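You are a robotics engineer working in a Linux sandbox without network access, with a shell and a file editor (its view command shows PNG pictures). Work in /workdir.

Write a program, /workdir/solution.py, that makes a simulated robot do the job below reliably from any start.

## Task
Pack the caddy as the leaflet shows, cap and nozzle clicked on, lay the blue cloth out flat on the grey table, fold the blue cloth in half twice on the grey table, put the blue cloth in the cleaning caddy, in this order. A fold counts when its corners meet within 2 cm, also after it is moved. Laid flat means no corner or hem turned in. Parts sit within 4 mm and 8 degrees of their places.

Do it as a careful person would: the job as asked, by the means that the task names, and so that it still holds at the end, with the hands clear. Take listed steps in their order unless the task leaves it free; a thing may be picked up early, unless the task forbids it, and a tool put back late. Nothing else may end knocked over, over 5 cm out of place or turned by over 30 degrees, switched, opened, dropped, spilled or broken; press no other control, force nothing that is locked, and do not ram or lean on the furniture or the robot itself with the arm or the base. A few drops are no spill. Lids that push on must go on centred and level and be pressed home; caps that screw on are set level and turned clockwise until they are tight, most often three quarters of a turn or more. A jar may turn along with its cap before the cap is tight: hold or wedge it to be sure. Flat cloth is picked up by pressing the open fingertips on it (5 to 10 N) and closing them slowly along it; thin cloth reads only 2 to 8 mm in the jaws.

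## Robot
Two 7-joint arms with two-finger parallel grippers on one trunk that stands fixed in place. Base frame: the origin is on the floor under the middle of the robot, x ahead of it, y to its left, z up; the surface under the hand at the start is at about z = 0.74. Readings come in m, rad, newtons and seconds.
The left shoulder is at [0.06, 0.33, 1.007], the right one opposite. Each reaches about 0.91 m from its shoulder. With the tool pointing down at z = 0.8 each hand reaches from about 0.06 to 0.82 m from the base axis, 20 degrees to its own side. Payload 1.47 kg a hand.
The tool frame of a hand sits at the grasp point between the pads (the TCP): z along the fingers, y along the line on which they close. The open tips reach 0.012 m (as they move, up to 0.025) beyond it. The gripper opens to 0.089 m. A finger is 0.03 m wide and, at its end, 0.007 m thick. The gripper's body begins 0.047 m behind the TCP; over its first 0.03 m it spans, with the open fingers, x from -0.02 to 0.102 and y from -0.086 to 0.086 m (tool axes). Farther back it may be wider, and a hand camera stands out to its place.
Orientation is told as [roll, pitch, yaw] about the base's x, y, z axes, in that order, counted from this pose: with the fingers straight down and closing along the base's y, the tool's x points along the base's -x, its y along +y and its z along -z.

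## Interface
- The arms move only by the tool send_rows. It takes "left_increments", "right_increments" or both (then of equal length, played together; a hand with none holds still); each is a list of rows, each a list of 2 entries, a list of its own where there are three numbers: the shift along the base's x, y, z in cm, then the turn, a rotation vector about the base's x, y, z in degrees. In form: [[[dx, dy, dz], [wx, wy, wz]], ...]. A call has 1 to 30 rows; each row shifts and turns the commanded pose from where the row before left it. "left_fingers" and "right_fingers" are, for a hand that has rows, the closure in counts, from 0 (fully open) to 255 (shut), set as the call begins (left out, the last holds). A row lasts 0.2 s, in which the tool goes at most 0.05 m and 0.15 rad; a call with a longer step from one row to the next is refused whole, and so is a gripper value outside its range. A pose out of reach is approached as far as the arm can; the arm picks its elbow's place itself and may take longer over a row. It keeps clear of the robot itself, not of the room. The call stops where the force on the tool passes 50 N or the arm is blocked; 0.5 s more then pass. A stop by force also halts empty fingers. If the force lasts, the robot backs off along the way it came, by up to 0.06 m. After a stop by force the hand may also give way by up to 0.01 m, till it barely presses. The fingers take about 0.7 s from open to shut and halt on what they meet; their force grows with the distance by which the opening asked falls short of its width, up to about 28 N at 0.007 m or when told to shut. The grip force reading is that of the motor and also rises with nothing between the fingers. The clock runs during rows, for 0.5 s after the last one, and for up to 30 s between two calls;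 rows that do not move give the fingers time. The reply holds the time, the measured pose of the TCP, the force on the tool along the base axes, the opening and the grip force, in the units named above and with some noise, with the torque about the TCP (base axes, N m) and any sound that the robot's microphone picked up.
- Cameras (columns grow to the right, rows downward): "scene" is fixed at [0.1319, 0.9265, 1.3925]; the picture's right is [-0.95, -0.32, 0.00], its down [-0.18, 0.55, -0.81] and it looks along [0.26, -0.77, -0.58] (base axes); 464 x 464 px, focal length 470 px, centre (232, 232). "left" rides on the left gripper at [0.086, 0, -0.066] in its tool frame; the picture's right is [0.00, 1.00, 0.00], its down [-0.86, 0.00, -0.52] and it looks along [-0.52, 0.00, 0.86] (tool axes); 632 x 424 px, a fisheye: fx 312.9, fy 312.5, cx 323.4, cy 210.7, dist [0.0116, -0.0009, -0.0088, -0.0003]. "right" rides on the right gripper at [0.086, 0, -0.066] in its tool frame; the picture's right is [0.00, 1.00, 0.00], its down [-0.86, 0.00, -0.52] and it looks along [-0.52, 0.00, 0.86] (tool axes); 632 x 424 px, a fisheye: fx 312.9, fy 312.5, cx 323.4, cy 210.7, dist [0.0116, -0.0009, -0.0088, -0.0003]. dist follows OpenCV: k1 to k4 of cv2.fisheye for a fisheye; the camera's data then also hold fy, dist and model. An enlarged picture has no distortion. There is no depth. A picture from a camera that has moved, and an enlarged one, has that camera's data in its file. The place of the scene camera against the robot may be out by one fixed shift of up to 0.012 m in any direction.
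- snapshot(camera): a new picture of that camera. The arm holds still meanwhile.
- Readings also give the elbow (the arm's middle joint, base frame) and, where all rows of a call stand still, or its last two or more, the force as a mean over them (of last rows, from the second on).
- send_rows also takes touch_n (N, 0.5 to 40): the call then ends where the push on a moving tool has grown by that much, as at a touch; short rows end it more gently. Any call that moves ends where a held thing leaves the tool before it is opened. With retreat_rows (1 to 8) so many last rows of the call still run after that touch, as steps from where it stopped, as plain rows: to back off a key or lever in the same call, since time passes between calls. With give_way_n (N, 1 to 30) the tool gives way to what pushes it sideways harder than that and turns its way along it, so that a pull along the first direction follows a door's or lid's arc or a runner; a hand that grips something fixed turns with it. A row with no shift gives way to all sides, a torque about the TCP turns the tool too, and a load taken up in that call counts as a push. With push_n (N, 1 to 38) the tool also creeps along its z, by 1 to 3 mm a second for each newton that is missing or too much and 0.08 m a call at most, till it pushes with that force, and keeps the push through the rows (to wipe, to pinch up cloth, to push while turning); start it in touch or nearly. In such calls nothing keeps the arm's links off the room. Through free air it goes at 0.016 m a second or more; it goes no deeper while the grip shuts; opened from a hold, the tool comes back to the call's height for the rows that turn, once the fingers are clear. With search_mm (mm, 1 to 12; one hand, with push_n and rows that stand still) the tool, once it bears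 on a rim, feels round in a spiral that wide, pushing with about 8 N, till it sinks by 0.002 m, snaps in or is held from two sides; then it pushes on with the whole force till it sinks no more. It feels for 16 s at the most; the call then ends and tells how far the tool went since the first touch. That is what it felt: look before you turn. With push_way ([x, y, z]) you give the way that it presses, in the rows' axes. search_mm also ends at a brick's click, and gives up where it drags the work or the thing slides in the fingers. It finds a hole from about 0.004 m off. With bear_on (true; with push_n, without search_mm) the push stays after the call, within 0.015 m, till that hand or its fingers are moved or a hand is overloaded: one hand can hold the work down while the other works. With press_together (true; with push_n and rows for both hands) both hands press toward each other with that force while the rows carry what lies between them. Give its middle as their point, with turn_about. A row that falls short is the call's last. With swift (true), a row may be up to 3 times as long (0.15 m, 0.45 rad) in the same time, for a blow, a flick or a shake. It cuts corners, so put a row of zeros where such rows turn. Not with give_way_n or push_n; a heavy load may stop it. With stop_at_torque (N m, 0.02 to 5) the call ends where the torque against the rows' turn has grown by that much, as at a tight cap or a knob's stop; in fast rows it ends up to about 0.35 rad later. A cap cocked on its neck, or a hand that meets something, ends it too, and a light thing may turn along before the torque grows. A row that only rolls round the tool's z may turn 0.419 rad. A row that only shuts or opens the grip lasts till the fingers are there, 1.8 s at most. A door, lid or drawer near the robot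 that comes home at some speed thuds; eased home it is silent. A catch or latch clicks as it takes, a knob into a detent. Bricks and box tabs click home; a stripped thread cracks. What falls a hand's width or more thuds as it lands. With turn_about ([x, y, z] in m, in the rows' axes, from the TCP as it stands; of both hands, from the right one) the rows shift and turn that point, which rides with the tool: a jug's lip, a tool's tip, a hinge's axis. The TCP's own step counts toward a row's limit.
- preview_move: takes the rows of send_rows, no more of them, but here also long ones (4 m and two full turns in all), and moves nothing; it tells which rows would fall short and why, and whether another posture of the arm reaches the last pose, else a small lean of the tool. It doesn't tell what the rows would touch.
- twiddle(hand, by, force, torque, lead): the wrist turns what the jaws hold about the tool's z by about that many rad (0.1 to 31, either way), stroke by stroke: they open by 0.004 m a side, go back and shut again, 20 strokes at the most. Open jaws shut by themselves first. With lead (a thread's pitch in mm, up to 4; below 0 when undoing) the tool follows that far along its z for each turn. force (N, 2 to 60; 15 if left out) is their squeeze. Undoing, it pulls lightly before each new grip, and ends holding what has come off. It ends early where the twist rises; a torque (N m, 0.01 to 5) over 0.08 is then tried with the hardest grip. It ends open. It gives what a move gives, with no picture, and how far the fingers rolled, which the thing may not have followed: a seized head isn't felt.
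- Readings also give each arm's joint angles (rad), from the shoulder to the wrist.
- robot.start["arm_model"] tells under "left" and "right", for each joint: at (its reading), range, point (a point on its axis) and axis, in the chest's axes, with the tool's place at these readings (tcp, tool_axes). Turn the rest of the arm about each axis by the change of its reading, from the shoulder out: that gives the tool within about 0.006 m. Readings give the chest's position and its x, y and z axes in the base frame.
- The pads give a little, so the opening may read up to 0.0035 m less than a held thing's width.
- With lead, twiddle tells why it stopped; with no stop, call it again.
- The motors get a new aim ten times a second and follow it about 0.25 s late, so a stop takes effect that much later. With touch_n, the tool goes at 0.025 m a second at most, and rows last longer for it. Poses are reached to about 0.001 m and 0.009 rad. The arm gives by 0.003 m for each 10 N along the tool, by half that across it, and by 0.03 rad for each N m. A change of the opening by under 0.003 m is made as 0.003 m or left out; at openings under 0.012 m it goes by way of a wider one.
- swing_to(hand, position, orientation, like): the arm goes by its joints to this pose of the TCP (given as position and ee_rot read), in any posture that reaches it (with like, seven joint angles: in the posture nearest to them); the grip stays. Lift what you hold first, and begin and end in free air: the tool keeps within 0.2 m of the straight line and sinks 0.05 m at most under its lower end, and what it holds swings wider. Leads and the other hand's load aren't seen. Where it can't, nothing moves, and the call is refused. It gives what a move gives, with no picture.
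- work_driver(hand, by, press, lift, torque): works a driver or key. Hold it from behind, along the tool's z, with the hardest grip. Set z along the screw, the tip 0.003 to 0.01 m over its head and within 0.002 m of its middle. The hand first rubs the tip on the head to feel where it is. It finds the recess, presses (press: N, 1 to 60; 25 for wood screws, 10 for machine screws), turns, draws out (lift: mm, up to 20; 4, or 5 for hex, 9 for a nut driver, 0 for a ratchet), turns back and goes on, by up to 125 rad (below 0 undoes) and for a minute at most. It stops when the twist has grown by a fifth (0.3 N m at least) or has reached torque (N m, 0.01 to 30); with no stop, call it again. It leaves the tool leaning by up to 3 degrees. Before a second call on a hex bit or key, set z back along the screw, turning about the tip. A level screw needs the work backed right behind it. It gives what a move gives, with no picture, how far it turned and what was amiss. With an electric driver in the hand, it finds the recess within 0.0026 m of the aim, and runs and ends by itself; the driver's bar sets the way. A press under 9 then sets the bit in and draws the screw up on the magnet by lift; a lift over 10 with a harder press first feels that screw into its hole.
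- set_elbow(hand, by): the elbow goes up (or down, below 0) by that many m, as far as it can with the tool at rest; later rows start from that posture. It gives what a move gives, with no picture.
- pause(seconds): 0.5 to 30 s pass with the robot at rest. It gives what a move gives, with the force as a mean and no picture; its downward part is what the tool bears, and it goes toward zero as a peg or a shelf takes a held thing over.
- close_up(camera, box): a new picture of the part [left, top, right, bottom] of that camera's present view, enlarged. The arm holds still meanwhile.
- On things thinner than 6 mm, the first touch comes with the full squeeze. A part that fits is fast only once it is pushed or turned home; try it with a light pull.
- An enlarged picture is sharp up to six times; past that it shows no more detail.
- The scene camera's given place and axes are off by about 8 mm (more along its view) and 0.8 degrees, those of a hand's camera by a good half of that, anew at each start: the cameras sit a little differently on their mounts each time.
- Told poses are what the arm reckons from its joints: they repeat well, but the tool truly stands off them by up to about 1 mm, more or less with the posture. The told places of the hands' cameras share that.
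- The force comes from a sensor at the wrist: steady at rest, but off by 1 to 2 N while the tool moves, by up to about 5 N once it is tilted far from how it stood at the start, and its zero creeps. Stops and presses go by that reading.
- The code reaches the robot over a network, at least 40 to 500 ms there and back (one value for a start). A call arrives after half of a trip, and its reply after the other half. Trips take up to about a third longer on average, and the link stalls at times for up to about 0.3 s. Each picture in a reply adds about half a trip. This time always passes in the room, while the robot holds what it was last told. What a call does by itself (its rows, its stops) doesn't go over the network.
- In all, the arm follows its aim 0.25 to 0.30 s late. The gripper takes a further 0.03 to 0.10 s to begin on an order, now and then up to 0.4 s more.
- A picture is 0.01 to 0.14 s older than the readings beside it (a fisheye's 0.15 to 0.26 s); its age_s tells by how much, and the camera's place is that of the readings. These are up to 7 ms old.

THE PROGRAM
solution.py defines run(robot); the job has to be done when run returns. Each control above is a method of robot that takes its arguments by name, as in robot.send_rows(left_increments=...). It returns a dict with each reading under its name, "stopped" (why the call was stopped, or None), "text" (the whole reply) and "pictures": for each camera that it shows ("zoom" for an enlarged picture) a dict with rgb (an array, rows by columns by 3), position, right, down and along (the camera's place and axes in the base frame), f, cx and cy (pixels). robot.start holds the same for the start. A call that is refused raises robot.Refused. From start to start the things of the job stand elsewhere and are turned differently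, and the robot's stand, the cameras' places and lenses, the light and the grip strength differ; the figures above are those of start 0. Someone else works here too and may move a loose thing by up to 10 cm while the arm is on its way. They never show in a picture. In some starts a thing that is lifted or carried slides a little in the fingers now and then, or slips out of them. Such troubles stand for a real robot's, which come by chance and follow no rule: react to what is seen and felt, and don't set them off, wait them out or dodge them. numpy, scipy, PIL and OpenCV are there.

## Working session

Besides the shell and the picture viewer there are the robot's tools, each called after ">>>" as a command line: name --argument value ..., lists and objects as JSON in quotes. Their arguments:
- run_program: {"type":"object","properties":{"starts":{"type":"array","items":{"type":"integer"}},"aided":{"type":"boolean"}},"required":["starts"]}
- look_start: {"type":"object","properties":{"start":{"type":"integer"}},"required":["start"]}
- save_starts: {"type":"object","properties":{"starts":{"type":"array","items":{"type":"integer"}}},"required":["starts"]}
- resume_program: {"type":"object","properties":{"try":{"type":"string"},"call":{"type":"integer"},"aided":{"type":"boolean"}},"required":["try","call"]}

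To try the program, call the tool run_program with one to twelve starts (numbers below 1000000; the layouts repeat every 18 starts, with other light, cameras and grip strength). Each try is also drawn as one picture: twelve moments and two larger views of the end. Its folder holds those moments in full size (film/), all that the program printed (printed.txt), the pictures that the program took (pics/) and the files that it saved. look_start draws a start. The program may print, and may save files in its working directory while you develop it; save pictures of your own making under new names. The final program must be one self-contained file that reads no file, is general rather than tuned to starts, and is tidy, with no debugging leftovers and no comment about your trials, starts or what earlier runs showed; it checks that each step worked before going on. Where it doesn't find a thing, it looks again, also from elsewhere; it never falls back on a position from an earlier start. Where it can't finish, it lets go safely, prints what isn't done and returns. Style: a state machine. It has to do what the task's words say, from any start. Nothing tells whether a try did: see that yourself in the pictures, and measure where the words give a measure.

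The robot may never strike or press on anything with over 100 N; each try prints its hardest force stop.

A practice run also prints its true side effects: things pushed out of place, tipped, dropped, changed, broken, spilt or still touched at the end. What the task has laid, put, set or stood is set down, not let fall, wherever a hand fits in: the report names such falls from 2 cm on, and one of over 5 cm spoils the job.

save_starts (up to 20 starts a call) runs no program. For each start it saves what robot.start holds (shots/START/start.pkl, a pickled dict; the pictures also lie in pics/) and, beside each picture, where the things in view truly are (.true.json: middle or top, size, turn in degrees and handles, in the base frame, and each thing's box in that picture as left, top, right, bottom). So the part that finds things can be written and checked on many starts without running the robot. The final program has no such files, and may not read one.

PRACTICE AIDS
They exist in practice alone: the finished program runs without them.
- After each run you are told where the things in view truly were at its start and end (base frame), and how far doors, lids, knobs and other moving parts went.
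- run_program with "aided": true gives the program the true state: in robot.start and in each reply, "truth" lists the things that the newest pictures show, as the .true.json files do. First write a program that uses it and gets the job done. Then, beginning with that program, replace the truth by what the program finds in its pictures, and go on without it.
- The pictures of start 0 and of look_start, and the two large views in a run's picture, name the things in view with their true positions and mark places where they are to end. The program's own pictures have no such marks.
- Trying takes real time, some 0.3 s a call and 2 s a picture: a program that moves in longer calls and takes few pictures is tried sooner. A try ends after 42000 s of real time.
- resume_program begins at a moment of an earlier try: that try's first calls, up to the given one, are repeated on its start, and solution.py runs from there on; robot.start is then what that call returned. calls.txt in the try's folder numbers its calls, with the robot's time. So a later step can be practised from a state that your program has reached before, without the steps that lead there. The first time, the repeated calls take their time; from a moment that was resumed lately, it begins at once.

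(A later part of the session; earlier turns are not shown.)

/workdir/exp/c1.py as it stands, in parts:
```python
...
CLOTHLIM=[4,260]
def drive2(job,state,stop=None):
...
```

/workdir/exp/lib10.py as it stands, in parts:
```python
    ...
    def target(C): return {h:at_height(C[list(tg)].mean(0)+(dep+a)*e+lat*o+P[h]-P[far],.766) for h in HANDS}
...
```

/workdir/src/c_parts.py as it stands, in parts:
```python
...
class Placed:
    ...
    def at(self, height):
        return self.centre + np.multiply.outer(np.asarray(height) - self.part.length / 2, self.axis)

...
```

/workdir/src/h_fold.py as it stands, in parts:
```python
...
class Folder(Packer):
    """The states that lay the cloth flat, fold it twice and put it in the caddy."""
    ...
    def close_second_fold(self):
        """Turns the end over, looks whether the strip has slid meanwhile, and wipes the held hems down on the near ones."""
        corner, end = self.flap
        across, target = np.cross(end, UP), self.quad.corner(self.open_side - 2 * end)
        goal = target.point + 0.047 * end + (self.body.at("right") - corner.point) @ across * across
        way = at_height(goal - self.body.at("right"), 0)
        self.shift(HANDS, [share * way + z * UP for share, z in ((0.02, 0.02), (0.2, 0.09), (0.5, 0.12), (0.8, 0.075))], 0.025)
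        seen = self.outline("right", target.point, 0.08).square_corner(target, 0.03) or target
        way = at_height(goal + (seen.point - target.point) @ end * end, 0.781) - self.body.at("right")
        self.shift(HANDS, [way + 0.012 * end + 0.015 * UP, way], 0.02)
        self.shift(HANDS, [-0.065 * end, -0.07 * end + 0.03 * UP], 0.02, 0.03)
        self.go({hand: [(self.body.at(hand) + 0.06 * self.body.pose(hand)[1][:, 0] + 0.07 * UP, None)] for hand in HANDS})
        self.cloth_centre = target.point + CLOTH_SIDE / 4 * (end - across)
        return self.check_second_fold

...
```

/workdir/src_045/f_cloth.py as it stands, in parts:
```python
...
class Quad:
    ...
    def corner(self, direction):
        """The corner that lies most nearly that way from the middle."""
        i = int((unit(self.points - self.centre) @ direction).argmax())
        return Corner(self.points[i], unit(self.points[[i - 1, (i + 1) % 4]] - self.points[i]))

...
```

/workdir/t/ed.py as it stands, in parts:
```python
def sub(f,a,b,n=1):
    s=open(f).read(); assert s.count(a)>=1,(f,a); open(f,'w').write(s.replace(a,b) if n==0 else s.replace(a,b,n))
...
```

```bash
cd /workdir && cat > /tmp/e.py <<'E'
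exec(open('t/ed.py').read())
sub(H,'''        """Turns the end over, looks whether the strip has slid meanwhile, and wipes the held hems down on the near ones."""''','''        """Turns the end over, looks whether the strip has slid meanwhile, and wipes the held hems down on the near ones.
        The flap draws in sideways as it unrolls, so it is carried a little towards the open side."""''')
sub(H,"goal = target.point + 0.047 * end + (self.body.at(\"right\") - corner.point) @ across * across","goal = target.point + 0.047 * end + ((self.body.at(\"right\") - corner.point) @ across + 0.007) * across")
E
python /tmp/e.py && cat > exp/full.py <<'E'
CLOTHLIM[:]=[5,340]
def experiment(robot):
    j=Folder(robot); drive2(j,j.look_round)
E
./mkp.sh exp/c1.py exp/full.py && python t/dry.py; python t/sp.py 045; cat src/f_cloth.py
```

```text
undefined set()
self attrs set()
unused ['run', 'show', 'zoom', 'layout', 'run', 'drive', 'ClothOnly', 'rep'] ['START']
36 3012 c2 u[7,-4,-2] v[6,1,-1] z[1,6,7] 14(13) end u[0,-13,-13] v[10,2,0] z[1,8,11] 19(13)
38 3012 c2 u[6,-4,-1] v[8,5,1] z[2,13,14] 15(13) end u[-1,-8,-8] v[3,-1,-6] z[1,12,14] 17(03)
39 3012 c2 u[4,-2,3] v[4,1,-3] z[3,13,13] 14(03) end u[1,-3,-1] v[2,-2,-7] z[5,14,16] 18(03)
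40 0123 c2 u[-10,0,-16] v[-4,2,-16] z[2,5,23] 32(03) end u[-6,0,-13] v[4,4,-5] z[1,6,15] 20(03)
42 3012 c2 u[5,-2,2] v[6,7,4] z[1,13,13] 15(02) end u[1,0,2] v[0,-1,-3] z[5,10,11] 11(03)
47 3012 c2 u[7,-7,-6] v[8,5,5] z[1,3,5] 14(12) end u[1,-16,-15] v[3,1,0] z[3,11,12] 19(02)
48 3012 c2 u[1,-4,-4] v[6,10,10] z[2,9,12] 16(03) end u[1,-7,-8] v[4,3,2] z[11,17,18] 20(03)
50 3012 c2 u[-2,-14,-11] v[4,2,-1] z[2,10,20] 23(03) end u[-2,-14,-15] v[6,4,0] z[7,11,14] 20(03)
51 3012 c2 u[5,-8,-8] v[5,8,7] z[1,9,14] 18(13) end u[1,-12,-12] v[7,7,5] z[2,10,11] 18(02)
52 3012 c2 u[1,-6,-3] v[1,-1,-4] z[3,13,15] 16(03) end u[-1,-7,-5] v[0,-2,-5] z[2,12,13] 15(03)
53 3012 c2 u[2,-8,-2] v[4,6,4] z[1,13,13] 16(02) end u[1,-11,-8] v[2,3,-2] z[2,12,14] 17(02)
c2 mean [[2.0, -5.0, -4.0], [4.0, 4.0, 0.0], [2.0, 10.0, 14.0]] sd [[5.0, 4.0, 5.0], [3.0, 3.0, 7.0], [1.0, 4.0, 5.0]]
end mean [[-0.0, -8.0, -9.0], [4.0, 2.0, -2.0], [4.0, 11.0, 14.0]] sd [[2.0, 5.0, 5.0], [3.0, 3.0, 4.0], [3.0, 3.0, 2.0]]


# ---------------------------------------------------------------- the cloth

CLOTH_SIDE, CLOTH_LEVEL = 0.35, TABLE + 0.002


@dataclass
class Pinch:
    """A place on a hem: the hem's direction from there to the other hand's place, its outward normal, and how much it
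    looks like a hem that lies flat. The hand's camera points to the other hand at a corner, elsewhere away from it."""
    point: np.ndarray
    along: np.ndarray
    out: np.ndarray
    score: float
    at_corner: bool
    inset: float = 0.018

    def pose(self, gap=0.04, outside=0.005):
        """Fingers astride the hem, the outer one on the table; the inset keeps them a little way from a corner."""
        p = self.point + self.inset * self.at_corner * self.along - (gap / 2 - outside) * self.out
        return at_height(p, LOW), tool_axes(azimuth_of(self.along if self.at_corner else -self.along))


@dataclass
class Corner:
    """A corner of the cloth's outline: the two edges that leave it, clockwise and counter-clockwise round the cloth,
    and how much it looks like a corner of the hem that lies flat."""
    point: np.ndarray
    edges: np.ndarray
    score: float = 1.0

    @property
    def outward(self):
        return -unit(self.edges.sum(0))

    def pinch(self, direction):
        """The place beside the corner on that one of its edges which runs most nearly that way."""
        along = self.edges[(self.edges @ direction).argmax()]
        out = np.cross(along, UP) * np.sign(np.cross(along, UP) @ self.outward)
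        return Pinch(self.point, along, out, self.score, True)


def fit_line(points):
    """A point on the best line through the points, and its direction from the first to the last."""
    middle = points.mean(0)
    along = np.linalg.svd(points - middle, full_matrices=False)[2][0]
    return middle, along if along @ (points[-1] - points[0]) > 0 else -along


def meeting_point(first, second):
    (a, along_a), (b, along_b) = first, second
    return a + along_a * np.cross(b - a, along_b)[2] / (np.cross(along_a, along_b)[2] or 1e-9)


class Outline:
    """The cloth's outline in a picture, laid on the table: counter-clockwise, a point to the millimetre."""

    def __init__(self, view, level=CLOTH_LEVEL):
        self.view = view
        blue = cv2.morphologyEx(np.uint8(view.coloured("blue") & ~view.fingers), cv2.MORPH_OPEN, np.ones((3, 3)))
        contours = cv2.findContours(blue, cv2.RETR_EXTERNAL, cv2.CHAIN_APPROX_NONE)[0]
        pixels = max(contours, key=cv2.contourArea, default=np.zeros((1, 1, 2), int))[:, 0]
        unseen = cv2.dilate(np.uint8(np.pad(view.fingers, 1, constant_values=True)), np.ones((9, 9)))[1:-1, 1:-1]
        points = np.c_[view.on_level(gaussian_filter1d(np.float64(pixels), 1.5, axis=0, mode="wrap"), level),
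                       unseen[pixels[:, 1], pixels[:, 0]]]
        area = cv2.contourArea(np.float32(points[:, :2]), oriented=True)
        points = np.r_[points, points[:1]][::1 if area > 0 else -1]
        walked = np.r_[0, np.cumsum(np.minimum(np.linalg.norm(np.diff(points[:, :2], axis=0), axis=1), 0.01))]
        points = np.column_stack([np.interp(np.arange(0, walked[-1] + 1e-9, 0.001), walked, column) for column in points.T])
        self.points, self.seen, self.area = points[:, :3], points[:, 3] < 0.5, abs(area)

    def stretch(self, start, first, last):
        """The points from so many millimetres along the outline to so many, either way."""
        steps = (start + np.arange(first, last, np.sign(last - first))) % len(self.points)
        return self.points[steps][self.seen[steps]]

    def unevenness(self, points):
        """How much the cloth's shade varies over those points; creases and ridges make it vary."""
        shade = self.view.sample(self.view.rgb[..., 2], points)
        shade = shade[shade > 0]
        return shade.std() / shade.mean() if len(shade) else 1.0

    def hem_at(self, index, spin):
        """The place at that point for a hand that has come along the outline counter-clockwise (1) or clockwise (-1)."""
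        points = self.stretch(index, -25 * spin, 40 * spin)
        if len(points) < 45:
            return None
        middle, ahead = fit_line(points)
        out = spin * np.cross(ahead, UP)
        point = middle + (self.points[index % len(self.points)] - middle) @ ahead * ahead
        patch = point + np.array(list(product(np.linspace(-0.02, 0.02, 6), np.linspace(-0.04, -0.004, 6)))) @ [ahead, out]
        return Pinch(point, -ahead, out, 1 - np.abs((points - middle) @ out).max() / 0.005 - 4 * self.unevenness(patch), False)

    def corner_at(self, index, near=4, far=22):
        sides = [self.stretch(index, way * near, way * far) for way in (-1, 1)]
        if min(len(side) for side in sides) < 0.4 * (far - near):
            return None
        lines = [fit_line(side) for side in sides]
        point, edges = meeting_point(*lines), np.array([along for _, along in lines])
        runs = []
        for way, along in zip((-1, 1), edges):
            away = self.stretch(index, way * near, way * 120) - point
            astray = np.abs(np.cross(away, along)[:, 2]) > 0.0012 + 0.08 * (away @ along)
            runs.append(away[np.r_[astray, True].argmax() - 1] @ along * ~astray[0])
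        blunt = np.linalg.norm(self.points[index] - point) - 2 * self.view.grain(point)
        shares = np.array(list(product(np.linspace(0.004, 0.03, 6), repeat=2)))
        uneven = self.unevenness(point + shares[shares.sum(1) < 0.045] @ edges)
        score = (1 - abs(angle(*edges) - np.pi / 2) / 0.6 - max(blunt, 0) / 0.004 - 4 * uneven
                 - np.clip(1 - np.array(runs) / 0.045, 0, 1).sum())
        return Corner(point, edges, score)

    @cached_property
    def corners(self):
        """The places where the outline turns by about a right angle, the best first."""
        before, after = (unit(way * (np.roll(self.points, -9 * way, 0) - self.points)) for way in (-1, 1))
        turning = np.arctan2(np.cross(before, after)[:, 2], (before * after).sum(1)) * self.seen
        peaks = np.flatnonzero((turning > 0.75) & (turning == maximum_filter1d(turning, 21, mode="wrap")))
        found = [self.corner_at(index) for index in peaks]
        return sorted((corner for corner in found if corner and corner.score > -2), key=lambda corner: -corner.score)

    def index_of(self, point):
        return int(np.linalg.norm(self.points - point, axis=1).argmin())

    def hollow(self, start, length):
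        """How deep the deepest bay is in a stretch of the outline; a free hem has none."""
        points = np.float32(self.points[(start + np.arange(0, length, 5 * np.sign(length))) % len(self.points), :2])
        hull = cv2.convexHull(points)
        return max(cv2.pointPolygonTest(hull, (float(x), float(y)), True) for x, y in points)

    def corner_near(self, point, outward, within):
        """The best corner near that point which faces about that way."""
        near = [corner for corner in self.corners
                if np.linalg.norm((corner.point - point)[:2]) < within and angle(corner.outward, outward) < 0.7]
        return max(near, key=lambda corner: corner.score - 25 * np.linalg.norm((corner.point - point)[:2]), default=None)

    def pinch_near(self, expected, within):
        """The same kind of place to pinch as the expected one, near it and turned about the same way."""
        if expected.at_corner:
            corner = self.corner_near(expected.point, expected.out - expected.along, within)
            return corner and replace(corner.pinch(expected.along), inset=expected.inset)
        seen = self.hem_at(self.index_of(expected.point), int(np.sign(np.cross(expected.along, expected.out)[2])))
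        fits = seen and np.linalg.norm(seen.point - expected.point) < within and angle(seen.out, expected.out) < 0.5
        return seen if fits else None

    def square_corner(self, expected, within):
        """Where two straight sides would meet near the expected corner, whether or not its tip is curled."""
        near = np.linalg.norm(self.points - expected.point, axis=1) < within + 0.03
        corner = self.corner_at(int(np.where(near, self.points @ expected.outward, -9).argmax()), 20, 60) if near.any() else None
        fits = corner and np.linalg.norm(corner.point - expected.point) < within and abs(corner.edges[0] @ corner.edges[1]) < 0.3
        return corner if fits else None

    def distance_to(self, point):
        return np.linalg.norm(self.points - point, axis=1).min()

    @cached_property
    def quad(self):
        """The outline taken as four straight sides, if it is all in view."""
        if self.area < 0.01 or self.seen.mean() < 0.9:
            return None
        box = cv2.boxPoints(cv2.minAreaRect(np.float32(self.points[:, :2])))
        ends = np.sort([(self.points[:, :2] @ way).argmax() for way in box - box.mean(0)])
        lengths = (np.roll(ends, -1) - ends) % len(self.points)
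        sides = [self.stretch(end, 3, max(length - 3, 4)) for end, length in zip(ends, lengths)]
        if min(len(side) for side in sides) < 60:
            return None
        lines = [fit_line(side[len(side) // 8:-len(side) // 8]) for side in sides]
        points = np.array([meeting_point(lines[i - 1], lines[i]) for i in range(4)])
        dents = [np.cross(along, side - middle)[:, 2].max() for side, (middle, along) in zip(sides, lines)]
        return Quad(points, self.points[ends], np.array(dents))


@dataclass
class Quad:
    """Four sides, counter-clockwise: where they meet, the outline's tips there, and how far each is dented."""
    points: np.ndarray
    tips: np.ndarray
    dents: np.ndarray

    @property
    def centre(self):
        return self.points.mean(0)

    @property
    def lengths(self):
        return np.linalg.norm(np.roll(self.points, -1, 0) - self.points, axis=1)

    def corner(self, direction):
        """The corner that lies most nearly that way from the middle."""
        i = int((unit(self.points - self.centre) @ direction).argmax())
        return Corner(self.points[i], unit(self.points[[i - 1, (i + 1) % 4]] - self.points[i]))

    def normal(self, direction):
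        """The outward normal of the side that faces most nearly that way."""
        normals = unit(np.cross(np.roll(self.points, -1, 0) - self.points, UP))
        return normals[(normals @ direction).argmax()]

    def measures(self, long, short, within):
        """Whether the sides are straight and of those lengths."""
        expected = np.array([long, short] * 2)
        off = min(np.abs(self.lengths - sides).max() for sides in (expected, expected[::-1]))
        return off < within and self.dents.max() < 0.6 * within

    def is_flat(self, within):
        """A hem that is turned in shortens two sides; a corner that is turned in leaves a dent."""
        return self.lengths.min() > CLOTH_SIDE - within and self.lengths.max() < CLOTH_SIDE + 0.02 and self.dents.max() < within


# ---------------------------------------------------------------- how to handle the cloth

HANG, LOW = 1.12, TABLE + 0.0275
LAYING = [(-0.2335, HANG), (-0.2335, 1.1), (-0.18, 1.076), (-0.135, 1.058), (-0.1, 1.038), (0.0915, 0.82), (0.1315, 0.804)]
HALVING = [(0.065, HANG + 0.005), (0.062, 1.096), (0.035, 1.078), (-0.04, 1.066), (-0.075, 1.052), (-0.11, 1.03),
           (-0.2, 0.915), (-0.16, 0.885), (-0.12, 0.845)]
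LIMP_INSET, TAKE_FROM_SIDE, TAKE_APART, OVERHANG = 0.03, 0.014, 0.127, 0.019
STOWING = [(-0.141, 1.15), (-0.141, 1.04), (-0.141, 0.99), (-0.111, 0.965), (-0.061, 0.93), (0.059, 0.818), (0.087, 0.794)]


@dataclass
class Hem:
    """A hem stretched between the hands: a point that its middle passes over, the direction to the left hand,
    its outward normal, half the distance between the hands, and the hand, if any, that holds it short of a corner."""
    middle: np.ndarray
    line: np.ndarray
    out: np.ndarray
    half: float = 0.157
    short_hand: str = None

    def poses(self, along, z):
        """Both hands' poses at that distance outward and that height; they lean forward where the reach is long."""
        poses = {}
        for hand, side in SIDE.items():
            p = at_height(self.middle + side * self.half * self.line + along * self.out, z)
            reaching = np.clip(2.5 * (np.hypot(p[0], p[1] - 0.33 * side) - 0.6) + z - HANG, 0, 0.4)
            camera = side * self.line * (1 if hand == self.short_hand else -1)
            poses[hand] = p, turn([0, -reaching, 0]) @ tool_axes(azimuth_of(camera))
        return poses

    def routes(self, stations):
        return {hand: [self.poses(*station)[hand] for station in stations] for hand in HANDS}

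    def border(self, first, last):
        """Points over the ground that the cloth covers between two stations."""
        points = box_points((first, last), (-self.half - 0.018, self.half + 0.018), (0, 0), 0.02)
        return self.middle + points @ [self.out, self.line, UP]


def hands_apart(poses):
    """The least distance between the two hands while they pinch."""
    left, right = (p + hand_shape(0.0, 0.05)[1] @ R.T for p, R in poses.values())
    return np.linalg.norm(left[:, None] - right, axis=-1).min()


def holding_poses(pinches):
    """The hands' poses once both have pinched; and the hand, if the places are so close that one is needed,
    that goes first and draws its corner back to make room."""
    poses, first = {hand: pinches[hand].pose() for hand in HANDS}, "right" if pinches["right"].at_corner else "left"
    if hands_apart(poses) > 0.04:
        return poses, None
    p, R = poses[first]
    return poses | {first: (p - 0.04 * pinches[first].along + 0.03 * UP, R)}, first


def wheeling(starts, ends):
    """Routes that take both hands from one pair of poses to another, wheeling round the point between them."""
    middles, spans = ([(poses["left"][0] + sign * poses["right"][0]) / 2 for poses in (starts, ends)] for sign in (1, -1))
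    swing = (azimuth_of(spans[1]) - azimuth_of(spans[0]) + np.pi) % (2 * np.pi) - np.pi
    routes = {hand: [] for hand in HANDS}
    for share, (hand, side) in product(np.linspace(0, 1, 7)[1:], SIDE.items()):
        half = np.interp(share, (0, 1), np.linalg.norm(spans, axis=1)) * heading(azimuth_of(spans[0]) + share * swing)
        R = turn(share * rotvec(ends[hand][1] @ starts[hand][1].T)) @ starts[hand][1]
        routes[hand].append((middles[0] + share * (middles[1] - middles[0]) + side * half, R))
    return routes


def hoisting(poses, hem):
    """Routes from the table up to where the cloth hangs before it is laid out."""
    lifted = {hand: (p + 0.05 * UP, R) for hand, (p, R) in poses.items()}
    return {hand: [lifted[hand]] + route for hand, route in wheeling(lifted, hem.poses(*LAYING[0])).items()}


def by_tip(tip, R, gap, side):
    """The tool's place when the end of the pad on that side is at the tip."""
    return tip - tip_length(gap) * R[:, 2] - gap / 2 * R[:, 1] * np.sign(R[:, 1] @ side)


def side_by_side(corner, end, open_side):
    """For each hand, its place on the end of a strip and its camera's direction, away from the other hand."""
    first = "left" if open_side[1] > 0 else "right"
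    return {first: (corner - TAKE_FROM_SIDE * open_side, open_side),
            other(first): (corner - (TAKE_FROM_SIDE + TAKE_APART) * open_side, -open_side)}


def under_edge(x, y, z, lean=30, gap=0.08):
    """The right hand's pose, leaning over the table's edge by so many degrees, with the end of its lower pad at that place."""
    R = turn([0, -np.radians(lean), 0]) @ tool_axes(-np.pi / 2)
    return by_tip(np.array([x, y, z]), R, gap, -heading(0)), R


class ClothPlanner:
    """Chooses where on the table the cloth is handled, and from which side."""

    def __init__(self, body, room):
        self.arms, self.room = body.arms, room
        heights = room.heights(with_cloth=False)
        self.obstacles = Obstacles(heights)
        bare = np.uint8((heights < TABLE + 0.004) & (GRID[..., 0] < FAR_EDGE - 0.05))
        self.free = CELL * (cv2.distanceTransform(bare, cv2.DIST_L2, 5) - cv2.distanceTransform(1 - bare, cv2.DIST_L2, 5))

    def has_room(self, p, R, gap):
        """For each pose, whether the hand keeps clear of what stands on the table."""
        fingers, rest = hand_shape(0.0, gap)
        return ((self.obstacles.clearance(p + 0.004 * UP, R, fingers, 0.0025) > 0)
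                & (self.obstacles.clearance(p, R, rest, 0.008) > 0))

    def free_run(self, p, R, shifts):
        """How many of those shifts, from the first on, a hand that is open to pinch can make."""
        return int(np.r_[self.has_room(p + shifts, np.array([R] * len(shifts)), 0.04), False].argmin())

    def ease(self, options, gap=0.05, apart=0.0):
        """For each option, a route for each hand in it: the joints' slack, less where a hand comes too near something
        or the arms too near each other; below zero it can't be done."""
        eases, spines = [], []
        for hand in options[0]:
            p, R = (np.array(column) for column in zip(*(pose for option in options for pose in option[hand])))
            q = self.arms[hand].postures(p, R)
            ease = np.where(self.has_room(p, R, gap), np.minimum(self.arms[hand].slack(q), 0.3), -0.5).reshape(len(options), -1)
            wraps = (np.abs(np.diff(q[:, 6].reshape(ease.shape), axis=1)) > np.pi).any(1)
            eases.append(np.where(wraps, -0.5, ease.min(1)))
            spines.append(self.arms[hand].spine(q))
        if len(spines) == 2:
            distances = np.linalg.norm(spines[0][:, :, None] - spines[1][:, None], axis=-1)
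            eases.append(8 * (distances.reshape(len(options), -1).min(1) - apart))
        return np.min(eases, axis=0)

    def room_for(self, points):
        return float(look_up(self.free, points).min())

    def flat_place(self, way):
        """Where to lay the cloth, away from the robot (1) or towards it (-1), and how much room it has there."""
        hems = [Hem(np.array([x, y, TABLE]), heading(yaw + np.pi / 2), way * heading(yaw)) for x, y, yaw in
                product(np.arange(0.43, 0.545, 0.01), np.arange(-0.13, 0.17, 0.005), np.radians(range(-24, 25, 6)))]
        rooms = np.array([self.room_for(hem.border(-0.19, 0.18)) for hem in hems])
        merits = np.minimum(rooms, 0.035) - [0.08 * abs(hem.middle[0] - 0.46) + 0.03 * abs(hem.middle[1])
                                             + 0.015 * abs(hem.line[0]) for hem in hems]
        best = np.argsort(-merits)[:60]
        eases = self.ease([hems[i].routes(LAYING[::2] + [(0.185, 0.804)]) for i in best])
        i = best[np.argmax(merits[best] + 0.04 * eases - (eases < 0.03))]
        return hems[i], rooms[i]

    def strip_place(self):
        """Where the open side of the once folded cloth is to lie, so that the hands can then work side by side on it
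        and push it to where the right hand can reach under the table's edge."""
        hems = []
        for x, y, turned in product(np.arange(0.41, 0.48, 0.015), np.arange(-0.09, 0.15, 0.015), np.radians(range(66, 85, 3))):
            out = -heading(turned)
            hems.append(Hem(np.array([x, y, TABLE]) + CLOTH_SIDE / 4 * out, heading(turned + np.pi / 2), out))
        exits = np.array([hem.middle + (NEAR_EDGE - hem.middle[0]) / hem.line[0] * hem.line for hem in hems])
        rooms = np.array([self.room_for(np.r_[hem.border(-0.2, 0.05), np.linspace(point, point - 0.19 * hem.out, 10)])
                          for hem, point in zip(hems, exits)])
        merits = 8 * np.minimum(rooms, 0.03) - 5 * np.maximum(-0.04 - exits[:, 1], 0)
        best = np.argsort(-merits, kind="stable")[:max((merits > 0.12).sum(), 30)]
        hems = [hems[i] for i in best]
        halving = self.ease([hem.routes(HALVING[:1] + HALVING[4::2] + [(0.01, 0.81)]) for hem in hems], apart=0.15)
        quartering = self.ease([{hand: [(at_height(place + along * hem.line, z), tool_axes(azimuth_of(camera)))
                                        for along, z in ((-0.18, LOW), (0, 0.89), (0.19, LOW + 0.01))]
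                                 for hand, (place, camera) in side_by_side(hem.middle, hem.line, hem.out).items()}
                                for hem in hems])
        return hems[np.argmax(np.minimum(halving, quartering) + merits[best])]

    def stowing(self):
        """The right hand's poses that draw the cloth, hanging by its open corner, along a diagonal of the caddy's tray,
        and the way that it goes. The cloth lands the same way up as it lay, or its layers would slide apart."""
        caddy, options = self.room.slabs[CADDY], []
        tray = caddy.place([0, -0.045, 0])
        for tilt, across in product(np.radians([33, 22, 10]), (1, -1)):
            way = unit(caddy.place([across, -1, 0]) - caddy.centre)
            start, aside = tray - (0.054 - 0.066 * tilt) * np.cross(UP, way), 0.02 * unit(tray - caddy.centre)
            R = tool_axes(azimuth_of(way) + np.pi / 2, tilt)
            options.append(([(at_height(start + along * way + aside * (along < 0), z), R) for along, z in STOWING], way))
        eases = self.ease([{"right": route} for route, _ in options], 0.03)
        return options[int(np.argmax(np.minimum(eases, 0.15)))]
```

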